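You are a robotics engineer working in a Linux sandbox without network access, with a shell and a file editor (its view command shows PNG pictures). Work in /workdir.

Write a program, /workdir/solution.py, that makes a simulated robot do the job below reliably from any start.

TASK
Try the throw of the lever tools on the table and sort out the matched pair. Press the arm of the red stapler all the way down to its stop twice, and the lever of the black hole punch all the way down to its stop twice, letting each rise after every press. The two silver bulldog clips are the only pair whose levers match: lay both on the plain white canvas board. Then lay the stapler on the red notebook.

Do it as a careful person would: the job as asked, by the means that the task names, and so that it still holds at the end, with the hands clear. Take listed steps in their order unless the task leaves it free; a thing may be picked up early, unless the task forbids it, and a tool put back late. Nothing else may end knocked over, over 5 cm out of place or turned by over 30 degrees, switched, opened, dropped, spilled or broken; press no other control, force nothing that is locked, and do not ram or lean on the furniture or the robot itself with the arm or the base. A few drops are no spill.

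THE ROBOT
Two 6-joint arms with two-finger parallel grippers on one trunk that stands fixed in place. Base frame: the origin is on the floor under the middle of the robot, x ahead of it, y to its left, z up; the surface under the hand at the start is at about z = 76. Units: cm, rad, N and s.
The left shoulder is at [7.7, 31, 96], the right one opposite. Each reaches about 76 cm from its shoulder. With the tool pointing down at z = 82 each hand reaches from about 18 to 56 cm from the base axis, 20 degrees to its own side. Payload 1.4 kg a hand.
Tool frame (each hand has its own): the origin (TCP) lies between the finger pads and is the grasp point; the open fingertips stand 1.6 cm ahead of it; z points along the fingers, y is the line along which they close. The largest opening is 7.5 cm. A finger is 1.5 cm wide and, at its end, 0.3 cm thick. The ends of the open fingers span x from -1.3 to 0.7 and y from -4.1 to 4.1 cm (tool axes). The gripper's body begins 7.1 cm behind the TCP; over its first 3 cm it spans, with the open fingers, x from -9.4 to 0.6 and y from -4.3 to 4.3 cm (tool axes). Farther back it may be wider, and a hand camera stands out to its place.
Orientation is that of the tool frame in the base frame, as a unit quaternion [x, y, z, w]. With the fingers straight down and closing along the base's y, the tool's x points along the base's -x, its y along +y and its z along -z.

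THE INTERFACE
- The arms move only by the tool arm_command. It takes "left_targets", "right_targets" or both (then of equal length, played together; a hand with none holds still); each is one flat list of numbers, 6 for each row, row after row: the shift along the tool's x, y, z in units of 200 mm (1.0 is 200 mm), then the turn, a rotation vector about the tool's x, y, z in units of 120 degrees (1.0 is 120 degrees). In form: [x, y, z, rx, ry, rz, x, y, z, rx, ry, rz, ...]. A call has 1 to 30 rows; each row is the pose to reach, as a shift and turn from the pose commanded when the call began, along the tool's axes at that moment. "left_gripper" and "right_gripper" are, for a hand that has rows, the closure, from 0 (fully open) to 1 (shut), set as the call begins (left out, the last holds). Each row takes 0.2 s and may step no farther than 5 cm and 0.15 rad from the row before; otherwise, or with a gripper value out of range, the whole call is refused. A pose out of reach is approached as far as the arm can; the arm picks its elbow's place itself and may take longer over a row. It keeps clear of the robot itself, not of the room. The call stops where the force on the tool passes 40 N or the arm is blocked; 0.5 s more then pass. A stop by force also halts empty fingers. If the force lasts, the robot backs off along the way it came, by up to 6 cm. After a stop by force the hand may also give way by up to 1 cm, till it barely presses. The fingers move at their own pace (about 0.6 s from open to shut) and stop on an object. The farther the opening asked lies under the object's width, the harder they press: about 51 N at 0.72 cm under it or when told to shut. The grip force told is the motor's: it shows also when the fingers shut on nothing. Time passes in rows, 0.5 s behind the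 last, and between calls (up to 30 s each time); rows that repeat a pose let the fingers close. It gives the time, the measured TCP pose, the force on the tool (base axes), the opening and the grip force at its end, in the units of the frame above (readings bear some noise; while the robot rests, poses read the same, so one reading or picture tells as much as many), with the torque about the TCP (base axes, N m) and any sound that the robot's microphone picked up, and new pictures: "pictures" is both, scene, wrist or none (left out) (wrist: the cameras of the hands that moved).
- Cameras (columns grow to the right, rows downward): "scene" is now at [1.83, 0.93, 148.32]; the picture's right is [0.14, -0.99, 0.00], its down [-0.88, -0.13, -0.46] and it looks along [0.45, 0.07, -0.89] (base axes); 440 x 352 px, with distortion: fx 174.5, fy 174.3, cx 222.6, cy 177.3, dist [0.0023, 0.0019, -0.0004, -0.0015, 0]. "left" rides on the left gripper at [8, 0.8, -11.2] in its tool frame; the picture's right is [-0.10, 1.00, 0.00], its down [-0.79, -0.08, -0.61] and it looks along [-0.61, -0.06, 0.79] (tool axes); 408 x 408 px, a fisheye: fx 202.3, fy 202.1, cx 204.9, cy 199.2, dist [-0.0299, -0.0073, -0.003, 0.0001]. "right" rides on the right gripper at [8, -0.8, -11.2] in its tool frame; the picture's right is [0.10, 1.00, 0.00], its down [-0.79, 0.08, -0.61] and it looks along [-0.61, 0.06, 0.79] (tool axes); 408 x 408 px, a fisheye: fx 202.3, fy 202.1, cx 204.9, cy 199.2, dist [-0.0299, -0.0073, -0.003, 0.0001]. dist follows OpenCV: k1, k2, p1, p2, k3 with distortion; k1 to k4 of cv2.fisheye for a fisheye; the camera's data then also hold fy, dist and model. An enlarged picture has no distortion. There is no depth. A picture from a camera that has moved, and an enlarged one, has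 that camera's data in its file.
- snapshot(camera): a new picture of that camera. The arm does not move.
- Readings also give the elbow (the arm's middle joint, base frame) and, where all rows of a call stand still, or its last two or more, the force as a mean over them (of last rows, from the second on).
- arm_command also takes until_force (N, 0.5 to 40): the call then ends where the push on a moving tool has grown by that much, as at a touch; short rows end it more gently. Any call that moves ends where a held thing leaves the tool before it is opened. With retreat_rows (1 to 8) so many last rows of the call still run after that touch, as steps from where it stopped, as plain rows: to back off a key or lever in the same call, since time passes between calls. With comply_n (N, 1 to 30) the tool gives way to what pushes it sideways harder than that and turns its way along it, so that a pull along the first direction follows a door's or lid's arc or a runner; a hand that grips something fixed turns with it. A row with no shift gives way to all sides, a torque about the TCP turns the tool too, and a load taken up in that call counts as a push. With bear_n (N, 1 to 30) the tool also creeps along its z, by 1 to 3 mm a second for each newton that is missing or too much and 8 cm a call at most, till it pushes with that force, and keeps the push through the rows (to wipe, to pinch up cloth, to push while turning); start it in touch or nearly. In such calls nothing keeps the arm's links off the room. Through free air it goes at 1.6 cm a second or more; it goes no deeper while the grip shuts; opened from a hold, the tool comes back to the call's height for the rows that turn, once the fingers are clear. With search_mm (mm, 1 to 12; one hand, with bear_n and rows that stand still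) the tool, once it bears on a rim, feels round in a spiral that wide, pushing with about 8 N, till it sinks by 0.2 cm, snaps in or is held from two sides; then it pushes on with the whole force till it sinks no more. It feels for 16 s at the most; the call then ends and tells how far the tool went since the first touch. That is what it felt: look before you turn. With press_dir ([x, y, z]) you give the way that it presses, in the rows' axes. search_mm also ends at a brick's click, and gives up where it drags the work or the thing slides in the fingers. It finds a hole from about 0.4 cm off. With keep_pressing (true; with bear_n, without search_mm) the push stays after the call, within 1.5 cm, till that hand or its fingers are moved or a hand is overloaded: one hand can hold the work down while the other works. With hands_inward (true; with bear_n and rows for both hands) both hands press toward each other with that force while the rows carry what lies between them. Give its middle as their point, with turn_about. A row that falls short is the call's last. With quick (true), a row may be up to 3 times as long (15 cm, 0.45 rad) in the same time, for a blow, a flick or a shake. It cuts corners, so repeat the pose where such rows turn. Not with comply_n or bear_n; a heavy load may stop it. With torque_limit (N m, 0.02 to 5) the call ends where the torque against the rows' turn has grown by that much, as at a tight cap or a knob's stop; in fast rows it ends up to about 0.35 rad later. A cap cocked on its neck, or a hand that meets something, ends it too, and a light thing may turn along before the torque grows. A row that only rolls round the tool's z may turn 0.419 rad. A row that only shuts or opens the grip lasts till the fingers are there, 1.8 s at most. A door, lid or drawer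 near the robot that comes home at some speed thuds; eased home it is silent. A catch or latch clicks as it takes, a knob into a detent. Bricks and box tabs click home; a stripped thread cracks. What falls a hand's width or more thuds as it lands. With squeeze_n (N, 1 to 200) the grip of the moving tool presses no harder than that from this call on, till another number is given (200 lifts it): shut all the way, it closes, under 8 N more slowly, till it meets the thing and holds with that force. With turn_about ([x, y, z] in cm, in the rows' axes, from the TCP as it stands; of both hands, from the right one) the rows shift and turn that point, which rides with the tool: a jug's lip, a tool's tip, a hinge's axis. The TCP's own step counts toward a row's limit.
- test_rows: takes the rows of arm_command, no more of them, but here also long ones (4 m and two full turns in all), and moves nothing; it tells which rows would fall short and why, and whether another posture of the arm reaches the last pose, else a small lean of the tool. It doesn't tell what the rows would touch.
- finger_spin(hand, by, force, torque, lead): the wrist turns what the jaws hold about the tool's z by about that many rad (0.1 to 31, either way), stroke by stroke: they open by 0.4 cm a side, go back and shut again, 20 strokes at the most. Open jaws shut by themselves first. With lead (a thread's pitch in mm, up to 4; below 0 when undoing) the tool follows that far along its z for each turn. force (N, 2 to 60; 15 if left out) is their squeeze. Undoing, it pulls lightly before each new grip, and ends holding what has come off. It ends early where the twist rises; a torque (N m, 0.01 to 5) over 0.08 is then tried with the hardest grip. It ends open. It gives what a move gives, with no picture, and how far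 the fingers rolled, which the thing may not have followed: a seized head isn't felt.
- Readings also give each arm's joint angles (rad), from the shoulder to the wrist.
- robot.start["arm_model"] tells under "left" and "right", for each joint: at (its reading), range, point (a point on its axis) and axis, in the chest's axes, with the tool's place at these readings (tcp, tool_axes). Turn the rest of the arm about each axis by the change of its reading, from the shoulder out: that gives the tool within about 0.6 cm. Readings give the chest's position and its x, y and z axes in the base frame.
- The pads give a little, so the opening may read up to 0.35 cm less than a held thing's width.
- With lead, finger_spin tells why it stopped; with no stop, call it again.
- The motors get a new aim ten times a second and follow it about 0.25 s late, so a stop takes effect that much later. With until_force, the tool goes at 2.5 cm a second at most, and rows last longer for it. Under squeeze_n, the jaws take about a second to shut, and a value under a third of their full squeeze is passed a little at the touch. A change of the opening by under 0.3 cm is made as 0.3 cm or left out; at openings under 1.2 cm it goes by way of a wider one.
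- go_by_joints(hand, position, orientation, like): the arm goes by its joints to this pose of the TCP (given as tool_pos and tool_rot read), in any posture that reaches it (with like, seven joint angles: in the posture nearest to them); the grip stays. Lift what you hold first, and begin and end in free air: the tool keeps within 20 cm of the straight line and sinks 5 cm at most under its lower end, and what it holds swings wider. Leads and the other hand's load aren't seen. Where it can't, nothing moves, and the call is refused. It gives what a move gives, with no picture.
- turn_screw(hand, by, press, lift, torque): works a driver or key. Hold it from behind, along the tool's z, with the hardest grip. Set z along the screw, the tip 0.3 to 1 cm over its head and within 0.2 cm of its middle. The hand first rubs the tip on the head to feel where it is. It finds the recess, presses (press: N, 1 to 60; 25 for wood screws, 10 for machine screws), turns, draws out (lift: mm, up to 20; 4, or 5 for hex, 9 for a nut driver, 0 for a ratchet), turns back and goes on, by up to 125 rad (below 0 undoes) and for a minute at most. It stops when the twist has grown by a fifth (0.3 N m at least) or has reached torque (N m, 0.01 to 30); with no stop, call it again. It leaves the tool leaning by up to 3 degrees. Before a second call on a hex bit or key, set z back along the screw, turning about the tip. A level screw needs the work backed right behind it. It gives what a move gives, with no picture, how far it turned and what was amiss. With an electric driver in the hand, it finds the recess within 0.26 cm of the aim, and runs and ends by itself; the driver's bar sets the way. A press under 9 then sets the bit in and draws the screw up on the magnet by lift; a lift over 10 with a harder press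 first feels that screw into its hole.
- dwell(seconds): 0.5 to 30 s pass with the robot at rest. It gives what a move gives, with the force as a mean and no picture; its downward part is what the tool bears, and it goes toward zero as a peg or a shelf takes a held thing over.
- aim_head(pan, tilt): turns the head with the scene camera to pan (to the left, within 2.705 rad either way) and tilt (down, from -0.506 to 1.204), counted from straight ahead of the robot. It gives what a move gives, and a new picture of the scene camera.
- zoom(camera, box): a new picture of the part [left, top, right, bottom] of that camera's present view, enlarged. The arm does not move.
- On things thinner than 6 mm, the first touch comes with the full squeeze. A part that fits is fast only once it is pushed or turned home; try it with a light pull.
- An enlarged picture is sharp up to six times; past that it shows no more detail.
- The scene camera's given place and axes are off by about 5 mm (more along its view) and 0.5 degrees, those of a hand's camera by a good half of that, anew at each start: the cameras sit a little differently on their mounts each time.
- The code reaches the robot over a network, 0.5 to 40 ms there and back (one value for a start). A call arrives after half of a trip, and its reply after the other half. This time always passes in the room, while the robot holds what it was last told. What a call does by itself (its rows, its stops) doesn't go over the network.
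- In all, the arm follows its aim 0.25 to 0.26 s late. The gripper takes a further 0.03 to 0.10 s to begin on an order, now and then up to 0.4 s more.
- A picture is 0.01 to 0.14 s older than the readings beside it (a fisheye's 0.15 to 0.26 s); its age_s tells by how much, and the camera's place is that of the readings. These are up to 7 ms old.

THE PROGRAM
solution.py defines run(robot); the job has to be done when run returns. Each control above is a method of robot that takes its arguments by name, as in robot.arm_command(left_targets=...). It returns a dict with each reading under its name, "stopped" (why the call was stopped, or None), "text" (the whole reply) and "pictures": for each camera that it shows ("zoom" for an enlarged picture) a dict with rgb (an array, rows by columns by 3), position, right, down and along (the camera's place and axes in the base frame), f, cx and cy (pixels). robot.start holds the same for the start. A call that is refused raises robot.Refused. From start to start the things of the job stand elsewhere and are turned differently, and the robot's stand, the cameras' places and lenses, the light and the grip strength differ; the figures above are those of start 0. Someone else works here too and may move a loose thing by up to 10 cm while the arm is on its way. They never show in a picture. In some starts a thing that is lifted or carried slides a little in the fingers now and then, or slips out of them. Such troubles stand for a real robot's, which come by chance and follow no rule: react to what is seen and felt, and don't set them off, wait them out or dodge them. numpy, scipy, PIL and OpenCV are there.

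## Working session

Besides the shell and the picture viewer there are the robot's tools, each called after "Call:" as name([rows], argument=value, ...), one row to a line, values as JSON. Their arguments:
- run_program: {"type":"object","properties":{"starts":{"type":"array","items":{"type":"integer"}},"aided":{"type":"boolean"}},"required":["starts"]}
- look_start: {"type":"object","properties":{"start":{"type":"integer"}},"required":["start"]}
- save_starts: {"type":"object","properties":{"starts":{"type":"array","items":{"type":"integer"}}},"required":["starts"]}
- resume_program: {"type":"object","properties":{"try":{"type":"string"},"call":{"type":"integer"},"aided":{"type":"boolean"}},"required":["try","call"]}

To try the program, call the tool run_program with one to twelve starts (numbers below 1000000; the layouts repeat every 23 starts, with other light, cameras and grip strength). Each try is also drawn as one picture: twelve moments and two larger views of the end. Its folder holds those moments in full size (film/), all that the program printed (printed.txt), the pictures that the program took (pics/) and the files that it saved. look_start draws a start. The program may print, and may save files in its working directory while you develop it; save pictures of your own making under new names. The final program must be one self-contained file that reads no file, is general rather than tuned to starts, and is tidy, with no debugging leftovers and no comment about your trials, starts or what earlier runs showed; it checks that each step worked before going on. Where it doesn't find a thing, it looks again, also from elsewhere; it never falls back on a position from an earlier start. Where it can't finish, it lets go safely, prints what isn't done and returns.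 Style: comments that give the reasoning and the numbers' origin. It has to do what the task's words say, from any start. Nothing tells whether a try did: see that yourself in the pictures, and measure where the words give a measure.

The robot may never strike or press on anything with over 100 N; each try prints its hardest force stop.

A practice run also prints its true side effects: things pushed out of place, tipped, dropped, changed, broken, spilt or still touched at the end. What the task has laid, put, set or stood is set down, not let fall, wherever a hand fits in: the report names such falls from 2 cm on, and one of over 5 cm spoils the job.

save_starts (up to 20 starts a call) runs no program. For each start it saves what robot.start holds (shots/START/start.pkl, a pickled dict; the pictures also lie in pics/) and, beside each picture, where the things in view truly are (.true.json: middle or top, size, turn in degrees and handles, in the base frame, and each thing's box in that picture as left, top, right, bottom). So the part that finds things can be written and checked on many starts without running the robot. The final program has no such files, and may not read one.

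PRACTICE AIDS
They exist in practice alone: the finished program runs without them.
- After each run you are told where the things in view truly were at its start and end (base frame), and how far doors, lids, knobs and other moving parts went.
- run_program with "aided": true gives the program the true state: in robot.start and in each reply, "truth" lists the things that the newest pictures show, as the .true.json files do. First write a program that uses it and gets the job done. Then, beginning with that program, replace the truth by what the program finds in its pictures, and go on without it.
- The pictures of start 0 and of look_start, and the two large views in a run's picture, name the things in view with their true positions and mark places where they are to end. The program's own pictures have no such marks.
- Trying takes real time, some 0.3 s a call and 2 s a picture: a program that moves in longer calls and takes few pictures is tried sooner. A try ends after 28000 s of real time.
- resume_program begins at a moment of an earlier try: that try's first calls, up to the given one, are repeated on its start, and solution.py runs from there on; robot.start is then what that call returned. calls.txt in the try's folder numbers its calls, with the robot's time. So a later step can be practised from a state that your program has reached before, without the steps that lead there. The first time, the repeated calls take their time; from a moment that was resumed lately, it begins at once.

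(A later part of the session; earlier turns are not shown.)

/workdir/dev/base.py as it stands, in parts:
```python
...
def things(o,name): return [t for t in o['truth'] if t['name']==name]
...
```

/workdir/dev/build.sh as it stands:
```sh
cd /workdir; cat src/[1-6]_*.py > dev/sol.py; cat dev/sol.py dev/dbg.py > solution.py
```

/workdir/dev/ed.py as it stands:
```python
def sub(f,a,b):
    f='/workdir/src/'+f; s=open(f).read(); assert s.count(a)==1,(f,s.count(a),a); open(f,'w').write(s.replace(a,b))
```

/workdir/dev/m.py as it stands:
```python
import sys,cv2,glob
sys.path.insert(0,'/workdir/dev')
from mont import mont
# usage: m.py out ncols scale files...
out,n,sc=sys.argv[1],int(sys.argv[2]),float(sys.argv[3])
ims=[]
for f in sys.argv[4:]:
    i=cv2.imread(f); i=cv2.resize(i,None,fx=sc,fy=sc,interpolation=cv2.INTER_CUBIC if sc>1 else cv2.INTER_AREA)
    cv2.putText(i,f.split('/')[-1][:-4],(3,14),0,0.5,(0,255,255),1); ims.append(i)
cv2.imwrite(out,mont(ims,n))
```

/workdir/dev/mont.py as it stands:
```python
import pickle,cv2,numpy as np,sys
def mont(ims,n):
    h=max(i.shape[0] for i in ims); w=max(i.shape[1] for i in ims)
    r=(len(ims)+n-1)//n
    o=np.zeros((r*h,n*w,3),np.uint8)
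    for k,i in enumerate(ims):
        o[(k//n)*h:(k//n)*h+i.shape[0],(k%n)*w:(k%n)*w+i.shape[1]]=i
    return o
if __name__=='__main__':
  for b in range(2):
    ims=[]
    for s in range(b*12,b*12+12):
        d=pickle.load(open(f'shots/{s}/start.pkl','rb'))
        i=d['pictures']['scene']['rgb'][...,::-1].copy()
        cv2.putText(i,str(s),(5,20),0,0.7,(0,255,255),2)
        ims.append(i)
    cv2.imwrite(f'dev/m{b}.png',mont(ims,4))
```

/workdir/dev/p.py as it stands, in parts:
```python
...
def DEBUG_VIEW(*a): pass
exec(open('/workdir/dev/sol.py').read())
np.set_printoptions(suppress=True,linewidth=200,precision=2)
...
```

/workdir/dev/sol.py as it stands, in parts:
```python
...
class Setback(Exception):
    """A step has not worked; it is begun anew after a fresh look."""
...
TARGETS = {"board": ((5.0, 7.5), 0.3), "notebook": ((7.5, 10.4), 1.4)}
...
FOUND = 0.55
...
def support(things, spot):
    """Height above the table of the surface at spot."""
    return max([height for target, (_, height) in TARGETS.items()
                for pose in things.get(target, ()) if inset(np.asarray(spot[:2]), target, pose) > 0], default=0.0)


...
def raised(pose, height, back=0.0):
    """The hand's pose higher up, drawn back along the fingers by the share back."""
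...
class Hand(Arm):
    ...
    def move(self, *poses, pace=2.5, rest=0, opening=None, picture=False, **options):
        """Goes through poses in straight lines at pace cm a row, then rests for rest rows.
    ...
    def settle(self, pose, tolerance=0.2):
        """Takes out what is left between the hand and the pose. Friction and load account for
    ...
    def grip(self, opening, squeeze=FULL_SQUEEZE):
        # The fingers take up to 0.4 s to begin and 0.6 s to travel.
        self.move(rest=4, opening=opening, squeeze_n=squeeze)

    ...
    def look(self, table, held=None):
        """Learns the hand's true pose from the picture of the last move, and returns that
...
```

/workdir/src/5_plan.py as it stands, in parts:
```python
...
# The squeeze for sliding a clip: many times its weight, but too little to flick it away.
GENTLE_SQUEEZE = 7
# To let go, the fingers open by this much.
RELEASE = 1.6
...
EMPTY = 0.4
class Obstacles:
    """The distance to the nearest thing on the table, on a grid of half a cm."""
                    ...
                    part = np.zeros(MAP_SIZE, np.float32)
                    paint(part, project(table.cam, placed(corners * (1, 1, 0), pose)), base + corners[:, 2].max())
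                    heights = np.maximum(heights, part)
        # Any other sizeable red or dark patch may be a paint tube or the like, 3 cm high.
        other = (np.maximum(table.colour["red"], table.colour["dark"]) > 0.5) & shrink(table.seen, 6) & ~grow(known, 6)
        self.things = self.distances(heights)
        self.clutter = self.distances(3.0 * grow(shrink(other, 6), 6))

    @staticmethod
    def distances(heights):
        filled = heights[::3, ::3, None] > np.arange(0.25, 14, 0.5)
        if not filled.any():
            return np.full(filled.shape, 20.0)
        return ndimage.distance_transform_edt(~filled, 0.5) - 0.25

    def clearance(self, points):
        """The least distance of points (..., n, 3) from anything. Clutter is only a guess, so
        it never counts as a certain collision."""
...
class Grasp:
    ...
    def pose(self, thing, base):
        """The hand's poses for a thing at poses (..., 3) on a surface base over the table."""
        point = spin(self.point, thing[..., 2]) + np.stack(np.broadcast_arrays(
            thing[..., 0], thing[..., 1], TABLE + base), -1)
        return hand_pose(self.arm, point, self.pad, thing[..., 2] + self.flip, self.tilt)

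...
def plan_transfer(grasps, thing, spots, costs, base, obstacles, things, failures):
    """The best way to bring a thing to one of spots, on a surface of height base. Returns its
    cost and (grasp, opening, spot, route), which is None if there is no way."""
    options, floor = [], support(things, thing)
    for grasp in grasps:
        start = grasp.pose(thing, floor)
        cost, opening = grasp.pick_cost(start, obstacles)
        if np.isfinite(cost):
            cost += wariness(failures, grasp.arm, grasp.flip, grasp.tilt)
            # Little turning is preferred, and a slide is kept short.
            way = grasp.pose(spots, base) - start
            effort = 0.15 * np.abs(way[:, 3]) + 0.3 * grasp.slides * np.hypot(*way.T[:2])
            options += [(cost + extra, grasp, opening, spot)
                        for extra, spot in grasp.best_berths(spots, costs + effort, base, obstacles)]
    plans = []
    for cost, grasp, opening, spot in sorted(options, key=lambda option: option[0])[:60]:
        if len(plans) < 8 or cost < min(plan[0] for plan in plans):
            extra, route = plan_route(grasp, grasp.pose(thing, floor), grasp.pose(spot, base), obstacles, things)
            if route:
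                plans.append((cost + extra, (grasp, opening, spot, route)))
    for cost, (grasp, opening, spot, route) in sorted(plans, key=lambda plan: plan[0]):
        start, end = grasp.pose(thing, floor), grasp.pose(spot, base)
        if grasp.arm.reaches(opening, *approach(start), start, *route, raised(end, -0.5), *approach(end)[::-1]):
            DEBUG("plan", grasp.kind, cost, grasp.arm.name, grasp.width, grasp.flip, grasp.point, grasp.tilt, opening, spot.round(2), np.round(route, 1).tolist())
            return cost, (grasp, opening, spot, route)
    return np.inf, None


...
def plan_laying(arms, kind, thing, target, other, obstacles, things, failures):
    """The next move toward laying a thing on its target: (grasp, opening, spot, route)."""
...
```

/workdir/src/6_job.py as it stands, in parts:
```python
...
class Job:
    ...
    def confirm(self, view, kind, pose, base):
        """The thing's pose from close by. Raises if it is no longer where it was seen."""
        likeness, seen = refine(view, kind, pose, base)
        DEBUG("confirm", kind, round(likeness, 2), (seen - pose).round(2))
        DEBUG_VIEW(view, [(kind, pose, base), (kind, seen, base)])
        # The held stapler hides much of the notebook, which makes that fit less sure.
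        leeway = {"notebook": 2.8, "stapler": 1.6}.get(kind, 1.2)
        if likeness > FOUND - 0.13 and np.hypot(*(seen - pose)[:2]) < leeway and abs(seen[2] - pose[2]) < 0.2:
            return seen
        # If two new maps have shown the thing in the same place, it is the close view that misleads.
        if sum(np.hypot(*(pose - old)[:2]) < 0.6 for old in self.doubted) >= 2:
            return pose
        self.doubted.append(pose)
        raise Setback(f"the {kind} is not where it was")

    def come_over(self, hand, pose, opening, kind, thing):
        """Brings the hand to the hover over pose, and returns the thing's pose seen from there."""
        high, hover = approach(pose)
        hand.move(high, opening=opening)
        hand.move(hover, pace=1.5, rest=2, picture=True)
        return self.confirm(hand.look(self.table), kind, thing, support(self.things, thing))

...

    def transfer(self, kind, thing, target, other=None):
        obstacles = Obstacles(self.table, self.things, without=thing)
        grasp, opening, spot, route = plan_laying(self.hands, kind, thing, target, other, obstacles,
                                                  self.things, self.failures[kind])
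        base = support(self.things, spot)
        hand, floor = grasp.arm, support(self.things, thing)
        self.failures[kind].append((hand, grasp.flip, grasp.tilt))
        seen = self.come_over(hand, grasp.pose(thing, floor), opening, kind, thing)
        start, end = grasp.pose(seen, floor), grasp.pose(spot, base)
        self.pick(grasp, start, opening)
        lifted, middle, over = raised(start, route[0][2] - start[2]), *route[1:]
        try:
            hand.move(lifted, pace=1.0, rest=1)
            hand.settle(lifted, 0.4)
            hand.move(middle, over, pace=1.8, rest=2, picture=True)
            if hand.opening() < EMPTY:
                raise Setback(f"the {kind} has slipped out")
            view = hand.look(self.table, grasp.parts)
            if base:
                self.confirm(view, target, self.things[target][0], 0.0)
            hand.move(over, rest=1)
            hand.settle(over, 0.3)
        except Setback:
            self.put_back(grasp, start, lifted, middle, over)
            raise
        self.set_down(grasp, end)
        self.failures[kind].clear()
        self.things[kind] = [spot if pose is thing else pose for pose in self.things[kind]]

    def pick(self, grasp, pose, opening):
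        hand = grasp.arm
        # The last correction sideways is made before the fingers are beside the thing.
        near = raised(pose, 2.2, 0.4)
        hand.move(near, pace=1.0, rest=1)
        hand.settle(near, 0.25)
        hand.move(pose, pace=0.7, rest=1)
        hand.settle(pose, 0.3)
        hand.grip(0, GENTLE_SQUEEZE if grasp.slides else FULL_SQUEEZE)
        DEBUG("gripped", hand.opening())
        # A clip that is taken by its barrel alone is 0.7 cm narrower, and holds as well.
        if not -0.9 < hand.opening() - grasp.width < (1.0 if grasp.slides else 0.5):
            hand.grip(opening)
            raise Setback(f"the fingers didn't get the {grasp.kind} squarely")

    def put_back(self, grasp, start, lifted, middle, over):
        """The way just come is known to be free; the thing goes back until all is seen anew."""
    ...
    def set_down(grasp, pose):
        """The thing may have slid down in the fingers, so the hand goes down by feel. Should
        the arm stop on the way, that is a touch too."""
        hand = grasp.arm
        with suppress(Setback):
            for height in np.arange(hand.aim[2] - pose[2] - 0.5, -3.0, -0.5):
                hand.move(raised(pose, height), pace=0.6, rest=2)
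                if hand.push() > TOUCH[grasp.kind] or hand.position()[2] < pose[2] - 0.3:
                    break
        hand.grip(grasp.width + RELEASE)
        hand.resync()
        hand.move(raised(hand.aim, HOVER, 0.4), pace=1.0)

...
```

Call:
run_program(starts=[103,126,149], aided=true)

```text
start 103: the program ran to its end; ended at 373 s after 215 calls; force stops 0; side effects: none; picture: runs/021_start103/film.png
truly, at the start (base frame, cm): stapler arm middle [37.0, 20.4, 80.2], turned to -0.0 degrees (shut 0.0, open 9.0); hole punch lever middle [36.9, -18.0, 81.8], turned to -0.0 degrees (shut 0.0, open 16.0); bulldog clip middle [21.2, 9.8, 76.8], turned 89.0 degrees; white canvas board middle [39.5, -0.1, 76.2], turned 0.0 degrees; bulldog clip middle [24.0, -16.9, 76.8], turned -2.0 degrees; stapler middle [36.9, 20.3, 77.7], turned 39.0 degrees; spare journal middle [57.3, -6.5, 76.7], turned 19.0 degrees; clip lever middle [25.2, -16.9, 77.3], turned to -31.0 degrees (shut -31.0, open 30.0); hole punch middle [38.0, -18.0, 78.0], turned -90.0 degrees; clip lever middle [21.2, 11.0, 77.3], turned to -31.0 degrees (shut -31.0, open 30.0); wide flat brush middle [54.7, -24.1, 76.7], turned 0.0 degrees; ribbon offcut middle [52.3, 27.1, 76.2], its own corners [[50.5, 28.8, 76.2], [52.8, 24.9, 76.2], [54.1, 25.5, 76.2], [51.8, 29.3, 76.2]], 100% lying open; large pink paint tube middle [63.2, 18.7, 77.4], turned -82.0 degrees; large peach paint tube middle [63.6, 24.0, 77.4], turned -90.0 degrees
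truly, at the end (base frame, cm): stapler arm middle [58.0, -6.2, 81.5], turned to -0.0 degrees (shut 0.0, open 9.0); hole punch lever middle [37.0, -18.0, 81.8], turned to -0.0 degrees (shut 0.0, open 16.0); bulldog clip middle [39.5, 3.7, 77.2], turned -89.0 degrees; white canvas board middle [39.5, -0.1, 76.2], turned 0.0 degrees; bulldog clip middle [39.7, -2.9, 77.2], turned 90.0 degrees; stapler middle [57.9, -6.1, 79.0], turned -55.0 degrees; spare journal middle [57.3, -6.5, 76.7], turned 19.0 degrees; hole punch middle [38.1, -18.0, 78.0], turned -90.0 degrees; ribbon offcut middle [52.3, 27.1, 76.2], its own corners [[50.5, 28.8, 76.2], [52.8, 24.9, 76.2], [54.1, 25.5, 76.2], [51.8, 29.3, 76.2]], 100% lying open; large white paint tube middle [52.8, 66.6, 77.3], turned -91.0 degrees; wide flat brush middle [54.7, -24.1, 76.7], turned 0.0 degrees; white mixing dish middle [63.5, 47.0, 77.7], turned -90.0 degrees
truly, parts that move: stapler arm turns from 0 (shut) to 9 (open) degrees: -0 at the start, -0 to 9 on the way, -0 at the end; hole punch lever turns from 0 (shut) to 16 (open) degrees: -0 at the start, -0 to 16 on the way, -0 at the end; clip lever turns from -31 (shut) to 30 (open) degrees: -31 at the start, -31 to -31 on the way, -31 at the end; clip lever turns from -31 (shut) to 30 (open) degrees: -31 at the start, -31 to -31 on the way, -31 at the end; wide flat brush bristles turns from -45 (shut) to 45 (open) degrees: 0.1 at the start, 0.1 to 0.1 on the way, 0.1 at the end; clip lever turns from -31 (shut) to 30 (open) degrees: -31 at the start, -31 to -31 on the way, -31 at the end; clip lever turns from -31 (shut) to 30 (open) degrees: -31 at the start, -31 to -31 on the way, -31 at the end; clip lever turns from -31 (shut) to 30 (open) degrees: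 -31 at the start, -31 to -31 on the way, -31 at the end
Setback: the right arm stopped: stopped in row 2 (right hand): the held thing left the tool; the commanded pose is now the measured one
Setback: the board is not where it was
Setback: the board is not where it was
Done: both levers pressed twice, both clips on the board, the stapler on the notebook.

start 126: the program ran to its end; ended at 290 s after 179 calls; force stops 1, the hardest at 40 N; side effects: none; picture: runs/021_start126/film.png
truly, at the start (base frame, cm): stapler arm middle [37.0, 20.4, 80.2], turned to -0.0 degrees (shut 0.0, open 9.0); hole punch lever middle [36.9, -18.0, 81.8], turned to -0.0 degrees (shut 0.0, open 16.0); bulldog clip middle [21.2, 9.8, 76.8], turned 89.0 degrees; white canvas board middle [39.5, -0.1, 76.2], turned 0.0 degrees; bulldog clip middle [24.0, -16.9, 76.8], turned -2.0 degrees; stapler middle [36.9, 20.3, 77.7], turned 39.0 degrees; spare journal middle [57.3, -6.5, 76.7], turned 19.0 degrees; clip lever middle [25.2, -16.9, 77.3], turned to -31.0 degrees (shut -31.0, open 30.0); hole punch middle [38.0, -18.0, 78.0], turned -90.0 degrees; clip lever middle [21.2, 11.0, 77.3], turned to -31.0 degrees (shut -31.0, open 30.0); wide flat brush middle [54.7, -24.1, 76.7], turned 0.0 degrees; ribbon offcut middle [52.3, 27.1, 76.2], its own corners [[50.5, 28.8, 76.2], [52.8, 24.9, 76.2], [54.1, 25.5, 76.2], [51.8, 29.3, 76.2]], 100% lying open; large pink paint tube middle [63.2, 18.7, 77.4], turned -82.0 degrees; large peach paint tube middle [63.6, 24.0, 77.4], turned -90.0 degrees
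truly, at the end (base frame, cm): stapler arm middle [54.4, -8.3, 81.5], turned to -0.0 degrees (shut 0.0, open 9.0); hole punch lever middle [37.0, -18.0, 81.8], turned to -0.0 degrees (shut 0.0, open 16.0); bulldog clip middle [40.7, 3.7, 77.2], turned -121.0 degrees; white canvas board middle [39.5, -0.1, 76.2], turned 0.0 degrees; bulldog clip middle [39.3, -3.3, 77.2], turned 90.0 degrees; stapler middle [54.4, -8.1, 79.0], turned -72.0 degrees; spare journal middle [57.3, -6.5, 76.7], turned 19.0 degrees; hole punch middle [38.1, -18.0, 78.0], turned -90.0 degrees; ribbon offcut middle [52.3, 27.1, 76.2], its own corners [[50.5, 28.8, 76.2], [52.8, 24.9, 76.2], [54.1, 25.5, 76.2], [51.8, 29.3, 76.2]], 100% lying open; wide flat brush middle [54.7, -24.1, 76.7], turned 0.0 degrees; large white paint tube middle [52.8, 66.6, 77.3], turned -91.0 degrees; white mixing dish middle [63.5, 47.0, 77.7], turned -90.0 degrees
truly, parts that move: stapler arm turns from 0 (shut) to 9 (open) degrees: -0 at the start, -0 to 9 on the way, -0 at the end; hole punch lever turns from 0 (shut) to 16 (open) degrees: -0 at the start, -0 to 16 on the way, -0 at the end; clip lever turns from -31 (shut) to 30 (open) degrees: -31 at the start, -31 to -31 on the way, -31 at the end; clip lever turns from -31 (shut) to 30 (open) degrees: -31 at the start, -31 to -31 on the way, -31 at the end; wide flat brush bristles turns from -45 (shut) to 45 (open) degrees: 0.1 at the start, 0.1 to 0.1 on the way, 0.1 at the end; clip lever turns from -31 (shut) to 30 (open) degrees: -31 at the start, -31 to -31 on the way, -31 at the end; clip lever turns from -31 (shut) to 30 (open) degrees: -31 at the start, -31 to -31 on the way, -31 at the end; clip lever turns from -31 (shut) to 30 (open) degrees: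 -31 at the start, -31 to -31 on the way, -31 at the end
Setback: the right arm stopped: stopped in row 1 (right hand): the force on the tool passed its limit at 40 N (the readings are from after the stop); the commanded pose is now the measured one
Setback: the clip is not where it was
Done: both levers pressed twice, both clips on the board, the stapler on the notebook.

start 149: the program ran to its end; ended at 279 s after 168 calls; force stops 0; side effects: none; picture: runs/021_start149/film.png
truly, at the start (base frame, cm): stapler arm middle [37.0, 20.4, 80.2], turned to -0.0 degrees (shut 0.0, open 9.0); hole punch lever middle [36.9, -18.0, 81.8], turned to -0.0 degrees (shut 0.0, open 16.0); bulldog clip middle [21.2, 9.8, 76.8], turned 89.0 degrees; white canvas board middle [39.5, -0.1, 76.2], turned 0.0 degrees; bulldog clip middle [24.0, -16.9, 76.8], turned -2.0 degrees; stapler middle [36.9, 20.3, 77.7], turned 39.0 degrees; spare journal middle [57.3, -6.5, 76.7], turned 19.0 degrees; clip lever middle [25.2, -16.9, 77.3], turned to -31.0 degrees (shut -31.0, open 30.0); hole punch middle [38.0, -18.0, 78.0], turned -90.0 degrees; clip lever middle [21.2, 11.0, 77.3], turned to -31.0 degrees (shut -31.0, open 30.0); ribbon offcut middle [52.3, 27.1, 76.2], its own corners [[50.5, 28.8, 76.2], [52.8, 24.9, 76.2], [54.1, 25.5, 76.2], [51.8, 29.3, 76.2]], 100% lying open; wide flat brush middle [54.7, -24.1, 76.7], turned 0.0 degrees; large pink paint tube middle [63.2, 18.7, 77.4], turned -82.0 degrees; large peach paint tube middle [63.6, 24.0, 77.4], turned -90.0 degrees; tube cap middle [69.3, 15.8, 77.9], turned 100.0 degrees
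truly, at the end (base frame, cm): stapler arm middle [58.3, -6.4, 81.5], turned to -0.0 degrees (shut 0.0, open 9.0); hole punch lever middle [37.0, -18.0, 81.8], turned to -0.0 degrees (shut 0.0, open 16.0); bulldog clip middle [39.6, -3.1, 77.2], turned -91.0 degrees; white canvas board middle [39.5, -0.1, 76.2], turned 0.0 degrees; bulldog clip middle [38.5, 4.1, 77.2], turned 90.0 degrees; stapler middle [58.2, -6.3, 79.0], turned -56.0 degrees; spare journal middle [57.3, -6.5, 76.7], turned 19.0 degrees; hole punch middle [38.0, -18.0, 78.0], turned -90.0 degrees; ribbon offcut middle [52.3, 27.1, 76.2], its own corners [[50.5, 28.8, 76.2], [52.8, 24.9, 76.2], [54.1, 25.5, 76.2], [51.8, 29.3, 76.2]], 100% lying open; wide flat brush middle [54.7, -24.1, 76.7], turned 0.0 degrees; large white paint tube middle [52.8, 66.6, 77.3], turned -91.0 degrees; clip lever middle [38.5, 5.3, 77.6], turned to -31.0 degrees (shut -31.0, open 30.0); white mixing dish middle [63.5, 47.0, 77.7], turned -90.0 degrees
truly, parts that move: stapler arm turns from 0 (shut) to 9 (open) degrees: -0 at the start, -0 to 9 on the way, -0 at the end; hole punch lever turns from 0 (shut) to 16 (open) degrees: -0 at the start, -0 to 16 on the way, -0 at the end; clip lever turns from -31 (shut) to 30 (open) degrees: -31 at the start, -31 to -31 on the way, -31 at the end; clip lever turns from -31 (shut) to 30 (open) degrees: -31 at the start, -31 to -31 on the way, -31 at the end; wide flat brush bristles turns from -45 (shut) to 45 (open) degrees: 0.1 at the start, 0.1 to 0.1 on the way, 0.1 at the end; clip lever turns from -31 (shut) to 30 (open) degrees: -31 at the start, -31 to -31 on the way, -31 at the end; clip lever turns from -31 (shut) to 30 (open) degrees: -31 at the start, -31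 to -31 on the way, -31 at the end; clip lever turns from -31 (shut) to 30 (open) degrees: -31 at the start, -31 to -31 on the way, -31 at the end
Done: both levers pressed twice, both clips on the board, the stapler on the notebook.
```

```bash
cd /workdir; python3 dev/s.py '021_*' | cut -c1-330; n=$(grep -m1 -n "force on the tool" runs/021_start126/log.txt | cut -d: -f1); sed -n "$((n-16)),$((n+4))p" runs/021_start126/log.txt | cut -c1-190; echo; grep -E "register|confirm|plan" runs/021_start103/log.txt | sed -n '13,45p' | cut -c1-130
```

```text
021_start103 st0.83 P18N/1.8t st0.83 P19N/1.8t ho0.9 P29N/2.4t ho0.9 P23N/2.3t 
   74:cl c3.3rR t0 cl0.66 w2.14 <82:stopped in row 2 (right hand): the held thing left the tool; the commanded pose is now the measured one  []> [84: the right arm stopped: stopped in row 2 (right hand): the held thing left the tool; the commanded pose is now the measured one] 
   92:cl c0.9l t0 cl0.74 w4.98 bo0.4 [108: the board is not where it was] 
   116:cl c2.2r t0.15 cl0.67 w4.98 bo0.71 
   139:cl c1.9l t0 cl0.76 w5.0 bo0.4 [155: the board is not where it was] 
   163:cl c2.1r t0.15 cl0.73 w5.0 bo0.66 
   189:st c2.6l t0.72 st0.68 w3.51 NOREG no0.78
021_start126 st0.82 P19N/1.5t st0.82 P19N/1.4t ho0.9 P24N/2.3t ho0.9 P28N/2.4t 
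   68:cl c3.2rR t0 cl0.67 w2.2 <81:stopped in row 1 (right hand): the force on the tool passed its limit at 40 N (the readings are from after the> [81: the right arm stopped: stopped in row 1 (right hand): the force on the tool passed its limit at 40 N (the readings are from after the stop); the commanded pose is now the measure
   89:cl c0.9l t0 cl0.06(0.8) [91: the clip is not where it was] 
   99:cl c2.1r t0.15 cl0.67 w4.96 bo0.69 
   125:cl c3.4l t-0.2 cl0.65 w4.96 bo0.69 
   150:st c3.2l t0.72 st0.67 w3.51 no0.73
021_start149 st0.84 P18N/1.6t st0.84 P18N/1.6t ho0.9 P23N/2.2t ho0.9 P28N/2.4t 
   67:cl c3.2rR t0 cl0.7 w2.31 <79:None  ["right hand out of reach, approached as far as the arm can: row 1 (row 1: the arm can't take that pose > 
   88:cl c0.9r t0 cl0.71 w4.99 bo0.54 
   113:cl c2.5r t0.15 cl0.66 w4.99 bo0.55 
   137:st c2.7l t0.72 st0.69 w3.52 NOREG no0.73
69 move right 121.7 [22.87 10.85 88.5   0.    0.  ] err [ 1.11 -0.18 -0.13] F [0.2, -1.0, 0.1] w 4.78 None  []
70 move right 123.6 [22.87 10.85 82.5   0.    0.  ] err [ 0.95 -0.18 -0.15] F [0.1, 0.1, 1.5] w 4.78 None  []
70 register right [ 0.05 -0.09 -0.1  -0.72 -0.64 -0.02]
70 confirm clip 0.67 [ 0.1   0.   -0.04]
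71 move right 125.8 [23.   10.8  80.2  -0.04  0.  ] err [0.19 0.   0.12] F [0.5, -0.1, 1.5] w 4.78 None  []
72 move right 127.3 [23.   10.8  78.   -0.04  0.  ] err [ 0.07 -0.05  0.18] F [0.4, 0.2, 2.2] w 4.78 None  []
73 move right 130.5 [23.   10.8  78.   -0.04  0.  ] err [-0.02 -0.1  -0.01] F [0.0, -2.4, 1.0] w 2.2 None  []
73 gripped 2.2
74 move right 131.4 [23.   10.8  78.   -0.04  0.  ] err [-0.02 -0.09  0.  ] F [-0.7, -2.5, 1.6] w 2.2 None  []
75 move right 136.1 [25.25  8.8  78.    1.57  0.  ] err [-0.28  0.89  0.61] F [1.4, 4.9, 1.1] w 1.88 None  []
75 register right [ 0.07 -0.27 -0.04  0.33  0.4   0.07]
76 move right 137.9 [25.25  8.8  78.    1.57  0.  ] err [-0.19  0.42  0.54] F [-1.1, -2.2, 4.3] w 1.88 None  []
77 move right 138.8 [25.25  8.8  78.    1.57  0.  ] err [-0.14  0.4   0.45] F [-1.9, -0.5, 4.6] w 1.91 None  []
78 move right 139.7 [25.25  8.8  78.    1.57  0.  ] err [-0.08  0.31  0.34] F [-3.3, -2.2, 7.5] w 1.94 None  []
79 move right 141.1 [25.25  8.8  78.    1.57  0.  ] err [0.06 0.21 0.09] F [-2.5, 1.5, 8.7] w 2.03 None  []
80 move right 142.3 [25.25  8.8  77.5   1.57  0.  ] err [0.12 0.19 0.52] F [-3.7, -1.4, 10.1] w 2.06 None  []
81 move right 143.0 [25.25  8.8  77.5   1.57  0.  ] err [ 0.27 -0.1   0.12] F [0.1, -0.6, 0.3] w 3.97 stopped in row 1 (right hand): the force on the tool passed its limit at 40 N (the readi
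81 SETBACK the right arm stopped: stopped in row 1 (right hand): the force on the tool passed its limit at 40 N (the readings are from after the stop); the commanded pose is now the measured
82 move right 144.8 [25.52  8.72 88.5   1.57 -0.01] err [ 0.09 -0.26 -0.49] F [-1.0, -1.8, -1.9] w 3.97 None  []
83 move right 149.9 [ 24.   -43.    97.    -0.4    0.15] err [ 0.1  -0.17  0.08] F [-0.9, 1.1, -3.0] w 7.48 None  []
88 fit notebook 0.92 [57.97 -5.9   0.33]

57 confirm hole punch 0.9 [ 0.1 -0.1  0. ]
74 plan clip 3.3236711610478853 right 2.4 -1.5707963267948966 [ 0.75 -1.6   1.  ] 0 4.8 [26.    7.5   3.14] [[22.1, 10.3, 78.0, 0.
76 register right [-0.3  -0.17 -0.39 -0.36 -0.79 -0.07]
76 confirm clip 0.66 [0. 0. 0.]
81 register right [-0.1  -0.06 -0.02  0.28  0.36  0.12]
92 plan clip 0.8933819085257766 left 5.1 3.141592653589793 [0.8 0.  1.1] 0 7.5 [40.19  3.55  7.86] [[25.9, 6.7, 80.3, -0.3, 0.0], 
94 register left [-0.    0.12 -0.15  0.21 -0.14  0.03]
94 confirm clip 0.74 [-0.09  0.03  0.  ]
99 register left [ 0.02  0.16  0.    0.45 -0.08 -0.1 ]
99 confirm board 0.4 [-0.1 -0.   0. ]
116 plan clip 2.2383343185250335 right 5.1 0 [0.8        0.         1.24270078] 0.15 7.5 [39.21 -3.65  7.86] [[24.0, -17.2, 80.4, 
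118 register right [ 0.02  0.17 -0.13  0.08  0.07 -0.01]
118 confirm clip 0.67 [ 0.    0.   -0.04]
123 register right [ 0.16 -0.04 -0.02 -0.2   0.6  -0.06]
123 confirm board 0.71 [ 0.   -0.1   0.01]
139 plan clip 1.9270851817861794 left 5.1 3.141592653589793 [0.8 0.  1.1] 0 7.5 [39.19  3.55  7.86] [[26.1, 6.9, 80.3, -0.4, 0.0],
141 register left [ 0.02 -0.06  0.05  0.21  0.13  0.02]
141 confirm clip 0.76 [-0.09  0.04  0.  ]
146 register left [ 0.02  0.05  0.05  0.2  -0.05  0.02]
146 confirm board 0.4 [-0.1 -0.   0. ]
163 plan clip 2.083271363311116 right 5.1 3.141592653589793 [0.8        0.         1.24270078] 0.15 7.5 [39.19  3.55  4.71] [[26.0
165 register right [-0.06 -0.03  0.07  0.04  0.29  0.14]
165 confirm clip 0.73 [-0.09  0.03 -0.04]
172 register right [ 0.08 -0.15  0.01  0.43  0.26 -0.09]
172 confirm board 0.66 [0. 0. 0.]
189 plan stapler 2.6477227701050694 left 3.6 0 [0.5 0.  4. ] 0.72 7.5 [57.34 -5.96  5.32] [[36.8, 20.4, 83.8, 0.7, 0.7], [47.1, 7.
191 register left [-0.15 -0.12 -0.01  0.19  0.29 -0.04]
191 confirm stapler 0.68 [-0.08 -0.06  0.01]
197 register left None
197 confirm notebook 0.78 [-0.07  0.19 -0.01]
```

```bash
cd /workdir; grep -E "^(7[2-9]|80) move" runs/021_start149/log.txt | cut -c1-420; python3 dev/m.py pics/x.jpg 3 0.7 runs/021_start103/v{099,123}.jpg $(ls runs/021_start149/v09[5-9].jpg runs/021_start149/v10[0-3].jpg 2>/dev/null| head -1)
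```

```text
72 move right 131.6 [23.   10.97 78.   -0.04  0.  ] err [-0.16 -0.   -0.22] F [-1.6, -2.5, 2.3] w 2.31 None  []
73 move right 132.6 [23.   10.97 78.   -0.04  0.  ] err [-0.17  0.01 -0.21] F [-1.8, -2.6, 2.5] w 2.31 None  []
74 move right 137.3 [25.25  8.8  78.    1.57  0.  ] err [-0.67  1.07  0.52] F [1.8, 5.2, 1.2] w 1.96 None  []
75 move right 139.2 [25.25  8.8  78.    1.57  0.  ] err [-0.24  0.23  0.4 ] F [-3.4, -4.0, 3.3] w 1.96 None  []
76 move right 140.2 [25.25  8.8  78.    1.57  0.  ] err [-0.11  0.22  0.27] F [-2.2, -2.0, 5.3] w 1.98 None  []
77 move right 141.1 [25.25  8.8  78.    1.57  0.  ] err [-0.05  0.2   0.18] F [-2.0, 2.4, 6.3] w 2.02 None  []
78 move right 142.3 [25.25  8.8  77.5   1.57  0.  ] err [-0.    0.18  0.59] F [-1.9, 1.5, 9.0] w 2.05 None  []
79 move right 144.1 [25.25  8.8  77.5   1.57  0.  ] err [-0.17  0.34  0.86] F [0.3, 1.0, -0.2] w 4.0 None  ["right hand out of reach, approached as far as the arm can: row 1 (row 1: the arm can't take that pose from this posture; short by 0.0 cm and 0.087 rad)"]
80 move right 145.6 [25.08  9.12 82.86  1.58  0.01] err [ 0.57 -2.16 -2.31] F [-0.8, -0.7, -2.5] w 4.0 None  []
```

View /workdir/pics/x.jpg

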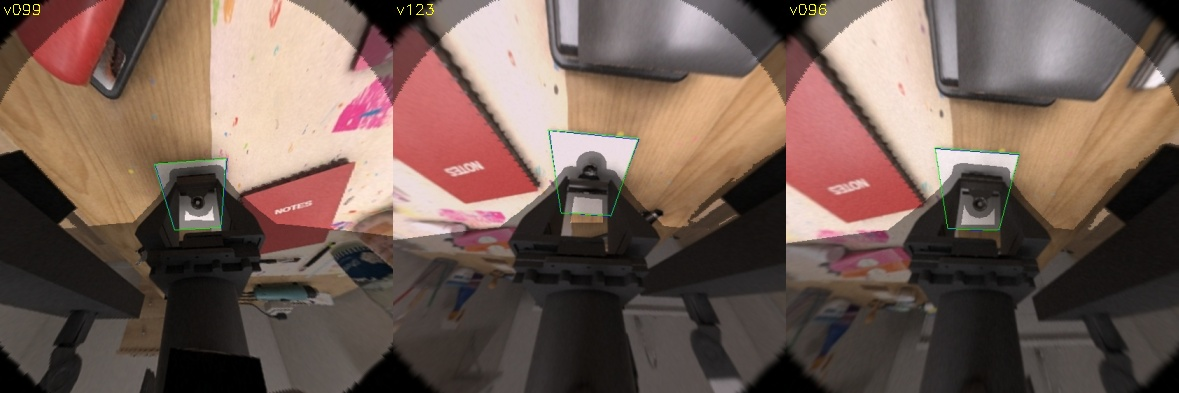

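```bash
cd /workdir; export OMP_NUM_THREADS=1; cat > /tmp/e.py <<'EOF'
import sys,re; sys.path.insert(0,'/workdir/dev')
from ed import sub
sub('5_plan.py','GENTLE_SQUEEZE = 7','GENTLE_SQUEEZE = 5')
sub('5_plan.py','''            # Little turning is preferred, and a slide is kept short.
            way = grasp.pose(spots, base) - start
            effort = 0.15 * np.abs(way[:, 3]) + 0.3 * grasp.slides * np.hypot(*way.T[:2])''','''            # Little turning is preferred, and a slide is kept short and straight.
            way = grasp.pose(spots, base) - start
            effort = 0.15 * np.abs(way[:, 3]) + grasp.slides * (0.2 * np.hypot(*way.T[:2]) + 1.5 * np.abs(way[:, 3]))''')
sub('6_job.py','''        # The held stapler hides much of the notebook, which makes that fit less sure.
        leeway = {"notebook": 2.8, "stapler": 1.6}.get(kind, 1.2)
        if likeness > FOUND - 0.13 and np.hypot''','''        # The fingers and what they hold hide much of the board or notebook, and a tilted hand
        # sees things at a flat angle; both make the fit less sure.
        least = FOUND / 2 if kind in TARGETS else FOUND - 0.13
        leeway = {"notebook": 2.8, "stapler": 1.6}.get(kind, 1.2)
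        if likeness > least and np.hypot''')
s=open('/workdir/src/6_job.py').read()
a=s.index('    def transfer('); b=s.index('    def pick(')
s=s[:a]+'''    def transfer(self, kind, thing, target, other=None):
        """Brings a thing to its target, or to a place from which it can be brought there."""
        obstacles = Obstacles(self.table, self.things, without=thing)
        grasp, opening, spot, route = plan_laying(self.hands, kind, thing, target, other, obstacles,
                                                  self.things, self.failures[kind])
        hand, floor, base = grasp.arm, support(self.things, thing), support(self.things, spot)
        self.failures[kind].append((hand, grasp.flip, grasp.tilt))
        seen = self.come_over(hand, grasp.pose(thing, floor), opening, kind, thing)
        start = grasp.pose(seen, floor)
        self.pick(grasp, start, opening)
        if grasp.slides:
            try:
                hand.move(*route[1:], pace=1.0, rest=1)
            finally:
                self.let_go(grasp)
        else:
            self.carry(grasp, start, route, target if base else None)
            self.set_down(grasp, grasp.pose(spot, base))
        self.failures[kind].clear()
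        self.things[kind] = [spot if pose is thing else pose for pose in self.things[kind]]

    def carry(self, grasp, start, route, target):
        """Lifts the thing and takes it along the route; checks that it is still held, and
        that the target is still beneath it."""
        hand = grasp.arm
        lifted, middle, over = raised(start, route[0][2] - start[2]), *route[1:]
        try:
            hand.move(lifted, pace=1.0, rest=1)
            hand.settle(lifted, 0.4)
            hand.move(middle, over, pace=1.8, rest=2, picture=True)
            if hand.opening() < EMPTY:
                raise Setback(f"the {grasp.kind} has slipped out")
            view = hand.look(self.table, grasp.parts)
            if target:
                self.confirm(view, target, self.things[target][0], 0.0)
            hand.move(over, rest=1)
            hand.settle(over, 0.3)
        except Setback:
            self.put_back(grasp, start, lifted, middle, over)
            raise

'''+s[b:]
open('/workdir/src/6_job.py','w').write(s)
sub('6_job.py','''    @staticmethod
    def set_down(grasp, pose):''','''    def set_down(self, grasp, pose):''')
sub('6_job.py','''                    break
        hand.grip(grasp.width + RELEASE)
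''','''                    break
        self.let_go(grasp)

    @staticmethod
    def let_go(grasp):
        hand = grasp.arm
        hand.grip(grasp.width + RELEASE)
''')
EOF
python3 /tmp/e.py; sh dev/build.sh; python3 dev/p.py 11 | cut -c1-300
```

```text
11 l0.0 r0.0 | c3.1 lR f-2 x0.75 t0 o4.8 h0.0 RELAY[26.    7.5   1.57] | c0.7 l f3 x0.8 t0 o7.5 h2.2 in2.0 | c1.7 r f0 x0.8 t0.15 o7.5 h3.2 in2.5 | c2.9 l f0 x0.5 t0.72 o7.5 h4.6 in2.4 6s
```

Call:
run_program(starts=[103,126,172], aided=true)

```text
start 103: the program ran to its end; ended at 328 s after 191 calls; force stops 0; side effects: none; picture: runs/022_start103/film.png
truly, at the start (base frame, cm): stapler arm middle [37.0, 20.4, 80.2], turned to -0.0 degrees (shut 0.0, open 9.0); hole punch lever middle [36.9, -18.0, 81.8], turned to -0.0 degrees (shut 0.0, open 16.0); bulldog clip middle [21.2, 9.8, 76.8], turned 89.0 degrees; white canvas board middle [39.5, -0.1, 76.2], turned 0.0 degrees; bulldog clip middle [24.0, -16.9, 76.8], turned -2.0 degrees; stapler middle [36.9, 20.3, 77.7], turned 39.0 degrees; spare journal middle [57.3, -6.5, 76.7], turned 19.0 degrees; clip lever middle [25.2, -16.9, 77.3], turned to -31.0 degrees (shut -31.0, open 30.0); hole punch middle [38.0, -18.0, 78.0], turned -90.0 degrees; clip lever middle [21.2, 11.0, 77.3], turned to -31.0 degrees (shut -31.0, open 30.0); wide flat brush middle [54.7, -24.1, 76.7], turned 0.0 degrees; ribbon offcut middle [52.3, 27.1, 76.2], its own corners [[50.5, 28.8, 76.2], [52.8, 24.9, 76.2], [54.1, 25.5, 76.2], [51.8, 29.3, 76.2]], 100% lying open; large pink paint tube middle [63.2, 18.7, 77.4], turned -82.0 degrees; large peach paint tube middle [63.6, 24.0, 77.4], turned -90.0 degrees
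truly, at the end (base frame, cm): stapler arm middle [57.8, -6.3, 81.5], turned to -0.0 degrees (shut 0.0, open 9.0); hole punch lever middle [37.0, -18.0, 81.8], turned to -0.0 degrees (shut 0.0, open 16.0); bulldog clip middle [39.6, -4.1, 77.2], turned 89.0 degrees; white canvas board middle [39.5, -0.2, 76.2], turned 0.0 degrees; bulldog clip middle [39.6, 2.4, 77.2], turned -91.0 degrees; stapler middle [57.7, -6.1, 79.0], turned -56.0 degrees; spare journal middle [57.3, -6.5, 76.7], turned 19.0 degrees; hole punch middle [38.0, -18.0, 78.0], turned -90.0 degrees; ribbon offcut middle [52.3, 27.1, 76.2], its own corners [[50.5, 28.8, 76.2], [52.8, 24.9, 76.2], [54.1, 25.5, 76.2], [51.8, 29.3, 76.2]], 100% lying open; large white paint tube middle [52.8, 66.6, 77.3], turned -91.0 degrees; wide flat brush middle [54.7, -24.1, 76.7], turned 0.0 degrees; white mixing dish middle [63.5, 47.0, 77.7], turned -90.0 degrees
truly, parts that move: stapler arm turns from 0 (shut) to 9 (open) degrees: -0 at the start, -0 to 9 on the way, -0 at the end; hole punch lever turns from 0 (shut) to 16 (open) degrees: -0 at the start, -0 to 16 on the way, -0 at the end; clip lever turns from -31 (shut) to 30 (open) degrees: -31 at the start, -31 to -31 on the way, -31 at the end; clip lever turns from -31 (shut) to 30 (open) degrees: -31 at the start, -31 to -31 on the way, -31 at the end; wide flat brush bristles turns from -45 (shut) to 45 (open) degrees: 0.1 at the start, 0.1 to 0.1 on the way, 0.1 at the end; clip lever turns from -31 (shut) to 30 (open) degrees: -31 at the start, -31 to -31 on the way, -31 at the end; clip lever turns from -31 (shut) to 30 (open) degrees: -31 at the start, -31 to -31 on the way, -31 at the end; clip lever turns from -31 (shut) to 30 (open) degrees: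 -31 at the start, -31 to -31 on the way, -31 at the end
Setback: the clip is not where it was
Done: both levers pressed twice, both clips on the board, the stapler on the notebook.

start 126: the program ran to its end; ended at 271 s after 170 calls; force stops 0; side effects: none; picture: runs/022_start126/film.png
truly, at the start (base frame, cm): stapler arm middle [37.0, 20.4, 80.2], turned to -0.0 degrees (shut 0.0, open 9.0); hole punch lever middle [36.9, -18.0, 81.8], turned to -0.0 degrees (shut 0.0, open 16.0); bulldog clip middle [21.2, 9.8, 76.8], turned 89.0 degrees; white canvas board middle [39.5, -0.1, 76.2], turned 0.0 degrees; bulldog clip middle [24.0, -16.9, 76.8], turned -2.0 degrees; stapler middle [36.9, 20.3, 77.7], turned 39.0 degrees; spare journal middle [57.3, -6.5, 76.7], turned 19.0 degrees; clip lever middle [25.2, -16.9, 77.3], turned to -31.0 degrees (shut -31.0, open 30.0); hole punch middle [38.0, -18.0, 78.0], turned -90.0 degrees; clip lever middle [21.2, 11.0, 77.3], turned to -31.0 degrees (shut -31.0, open 30.0); wide flat brush middle [54.7, -24.1, 76.7], turned 0.0 degrees; ribbon offcut middle [52.3, 27.1, 76.2], its own corners [[50.5, 28.8, 76.2], [52.8, 24.9, 76.2], [54.1, 25.5, 76.2], [51.8, 29.3, 76.2]], 100% lying open; large pink paint tube middle [63.2, 18.7, 77.4], turned -82.0 degrees; large peach paint tube middle [63.6, 24.0, 77.4], turned -90.0 degrees
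truly, at the end (base frame, cm): stapler arm middle [57.3, -6.7, 81.5], turned to -0.0 degrees (shut 0.0, open 9.0); hole punch lever middle [37.0, -18.0, 81.8], turned to -0.0 degrees (shut 0.0, open 16.0); bulldog clip middle [40.5, 3.5, 77.2], turned 89.0 degrees; white canvas board middle [39.5, -0.1, 76.2], turned 0.0 degrees; bulldog clip middle [39.4, -1.7, 77.2], turned 75.0 degrees; stapler middle [57.2, -6.5, 79.0], turned -72.0 degrees; spare journal middle [57.3, -6.5, 76.7], turned 19.0 degrees; hole punch middle [38.1, -18.0, 78.0], turned -90.0 degrees; ribbon offcut middle [52.3, 27.1, 76.2], its own corners [[50.5, 28.8, 76.2], [52.8, 24.9, 76.2], [54.1, 25.5, 76.2], [51.8, 29.3, 76.2]], 100% lying open; wide flat brush middle [54.7, -24.1, 76.7], turned 0.0 degrees; large white paint tube middle [52.8, 66.6, 77.3], turned -91.0 degrees; white mixing dish middle [63.5, 47.0, 77.7], turned -90.0 degrees; clip lever middle [40.5, 4.7, 77.7], turned to -31.0 degrees (shut -31.0, open 30.0)
truly, parts that move: stapler arm turns from 0 (shut) to 9 (open) degrees: -0 at the start, -0 to 9 on the way, -0 at the end; hole punch lever turns from 0 (shut) to 16 (open) degrees: -0 at the start, -0 to 16 on the way, -0 at the end; clip lever turns from -31 (shut) to 30 (open) degrees: -31 at the start, -31 to -31 on the way, -31 at the end; clip lever turns from -31 (shut) to 30 (open) degrees: -31 at the start, -31 to -31 on the way, -31 at the end; wide flat brush bristles turns from -45 (shut) to 45 (open) degrees: 0.1 at the start, 0.1 to 0.1 on the way, 0.1 at the end; clip lever turns from -31 (shut) to 30 (open) degrees: -31 at the start, -31 to -31 on the way, -31 at the end; clip lever turns from -31 (shut) to 30 (open) degrees: -31 at the start, -31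 to -31 on the way, -31 at the end; clip lever turns from -31 (shut) to 30 (open) degrees: -31 at the start, -31 to -31 on the way, -31 at the end
Done: both levers pressed twice, both clips on the board, the stapler on the notebook.

start 172: the program ran to its end; ended at 267 s after 169 calls; force stops 0; side effects: none; picture: runs/022_start172/film.png
truly, at the start (base frame, cm): stapler arm middle [37.0, 20.4, 80.2], turned to -0.0 degrees (shut 0.0, open 9.0); hole punch lever middle [36.9, -18.0, 81.8], turned to -0.0 degrees (shut 0.0, open 16.0); bulldog clip middle [21.2, 9.8, 76.8], turned 89.0 degrees; white canvas board middle [39.5, -0.1, 76.2], turned 0.0 degrees; bulldog clip middle [24.0, -16.9, 76.8], turned -2.0 degrees; stapler middle [36.9, 20.3, 77.7], turned 39.0 degrees; spare journal middle [57.3, -6.5, 76.7], turned 19.0 degrees; clip lever middle [25.2, -16.9, 77.3], turned to -31.0 degrees (shut -31.0, open 30.0); hole punch middle [38.0, -18.0, 78.0], turned -90.0 degrees; clip lever middle [21.2, 11.0, 77.3], turned to -31.0 degrees (shut -31.0, open 30.0); wide flat brush middle [54.7, -24.1, 76.7], turned 0.0 degrees; ribbon offcut middle [52.3, 27.1, 76.2], its own corners [[50.5, 28.8, 76.2], [52.8, 24.9, 76.2], [54.1, 25.5, 76.2], [51.8, 29.3, 76.2]], 100% lying open; large white paint tube middle [52.8, 66.6, 77.3], turned -91.0 degrees; white mixing dish middle [63.5, 47.0, 77.7], turned -90.0 degrees
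truly, at the end (base frame, cm): stapler arm middle [58.6, -6.6, 81.5], turned to -0.0 degrees (shut 0.0, open 9.0); hole punch lever middle [37.0, -18.0, 81.8], turned to -0.0 degrees (shut 0.0, open 16.0); bulldog clip middle [39.6, 3.0, 77.2], turned 90.0 degrees; white canvas board middle [39.5, -0.1, 76.2], turned 0.0 degrees; bulldog clip middle [39.5, -2.1, 77.2], turned 91.0 degrees; stapler middle [58.5, -6.5, 79.0], turned -56.0 degrees; spare journal middle [57.3, -6.5, 76.7], turned 19.0 degrees; hole punch middle [38.0, -18.0, 78.0], turned -90.0 degrees; ribbon offcut middle [52.3, 27.1, 76.2], its own corners [[50.5, 28.8, 76.2], [52.8, 24.9, 76.2], [54.1, 25.5, 76.2], [51.8, 29.3, 76.2]], 100% lying open; large white paint tube middle [52.8, 66.6, 77.3], turned -91.0 degrees; wide flat brush middle [54.7, -24.1, 76.7], turned 0.0 degrees; white mixing dish middle [63.5, 47.0, 77.7], turned -90.0 degrees; clip lever middle [39.6, 4.2, 77.6], turned to -31.0 degrees (shut -31.0, open 30.0)
truly, parts that move: stapler arm turns from 0 (shut) to 9 (open) degrees: -0 at the start, -0 to 9 on the way, -0 at the end; hole punch lever turns from 0 (shut) to 16 (open) degrees: -0 at the start, -0 to 16 on the way, -0 at the end; clip lever turns from -31 (shut) to 30 (open) degrees: -31 at the start, -31 to -31 on the way, -31 at the end; clip lever turns from -31 (shut) to 30 (open) degrees: -31 at the start, -31 to -31 on the way, -31 at the end; wide flat brush bristles turns from -45 (shut) to 45 (open) degrees: 0.1 at the start, 0.1 to 0.1 on the way, 0.1 at the end; clip lever turns from -31 (shut) to 30 (open) degrees: -31 at the start, -31 to -31 on the way, -31 at the end; clip lever turns from -31 (shut) to 30 (open) degrees: -31 at the start, -31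 to -31 on the way, -31 at the end; clip lever turns from -31 (shut) to 30 (open) degrees: -31 at the start, -31 to -31 on the way, -31 at the end
Done: both levers pressed twice, both clips on the board, the stapler on the notebook.
```

```bash
cd /workdir; python3 dev/s.py '022_*' | cut -c1-230; for s in 103 126 172; do grep -A3 -m1 "gripped" runs/022_start$s/log.txt | cut -c1-130; grep things runs/022_start$s/log.txt | sed "s/.*'clip'//" | sed -n 3,4p; done
```

```text
022_start103 st0.83 P17N/1.8t st0.83 P18N/1.7t ho0.91 P23N/2.1t ho0.9 P24N/2.1t 
   72:cl c3.2rR t0 cl0.67 w2.06 
   88:cl c0.7l t0.15 cl0.77 w5.0 bo0.72 
   111:cl c2.3r t0.15 cl0.07 [113: the clip is not where it was] 
   122:cl c9.4rR t-0.2 cl0.78 w2.21 short short short 
   141:cl c3.7l t0.15 cl0.67 w4.41 bo0.63 
   166:st c2.6l t0.72 st0.66 w3.51 NOREG no0.78
022_start126 st0.82 P19N/1.5t st0.82 P18N/1.5t ho0.9 P29N/2.4t ho0.9 P29N/2.4t 
   70:cl c3.1lR t0 cl0.65 w2.17 
   87:cl c2.0l t0 cl0.74 w4.99 bo0.48 
   112:cl c1.8r t0.15 cl0.69 w4.99 bo0.7 
   138:st c3.1l t0.8 st0.65 w3.51 no0.8
022_start172 st0.83 P18N/1.6t st0.83 P19N/1.6t ho0.91 P29N/2.3t ho0.91 P29N/2.4t 
   70:cl c3.0lR t0 cl0.68 w2.27 
   87:cl c2.6l t0.15 cl0.75 w4.98 bo0.58 
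   110:cl c1.9r t0.15 cl0.67 w4.99 bo0.73 
   138:st c2.6l t0.72 st0.68 w3.5 NOREG no0.72
77 gripped 2.06
78 move right 157.9 [27.3   8.25 78.   -0.    0.  ] err [-0.43  0.02  0.41] F [-3.1, -3.9, 1.8] w 1.93 None  []
79 move right 159.8 [27.3   8.25 78.   -0.    0.  ] err [-0.5   0.12  0.47] F [-0.5, 0.7, 0.6] w 4.03 None  []
80 move right 161.4 [26.84  8.37 82.97 -0.01 -0.02] err [ 0.2  -0.18 -0.7 ] F [-0.3, -0.7, -1.7] w 4.03 None  []
: [[20.77, 9.5, 1.57], [23.76, -17.17, 0.0]]}
: [[20.77, 9.5, 1.57], [23.76, -17.17, 0.0]]}
75 gripped 2.17
76 move left 135.5 [27.3   8.25 78.   -0.    0.  ] err [-0.8   0.5   0.25] F [-3.1, 1.1, 1.9] w 2.09 None  []
77 move left 137.1 [27.3   8.25 78.   -0.    0.  ] err [-0.3   0.1   0.16] F [-3.2, 1.6, 0.7] w 4.0 None  []
78 move left 138.6 [27.02  8.35 82.66  0.01 -0.01] err [ 0.14 -0.03 -0.21] F [-0.2, -0.2, -3.4] w 4.0 None  []
: [[21.57, 10.1, 1.57], [24.33, -16.5, 0.0]]}
: [[24.6, 8.1, 1.61], [24.33, -16.5, 0.0]]}
75 gripped 2.27
76 move left 133.7 [27.3   8.25 78.    0.    0.  ] err [-1.4   0.76  0.44] F [-4.6, 2.3, 4.0] w 1.92 None  []
77 move left 135.2 [27.3   8.25 78.    0.    0.  ] err [-0.26 -0.1   0.17] F [-1.8, 2.1, 1.1] w 4.02 None  []
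78 move left 136.7 [27.07  8.15 82.67  0.01 -0.02] err [ 0.1  -0.02 -0.18] F [0.1, 0.4, -1.3] w 4.02 None  []
: [[21.57, 10.0, 1.57], [24.5, -16.67, 0.0]]}
: [[24.2, 8.0, 1.57], [24.5, -16.67, 0.0]]}
```

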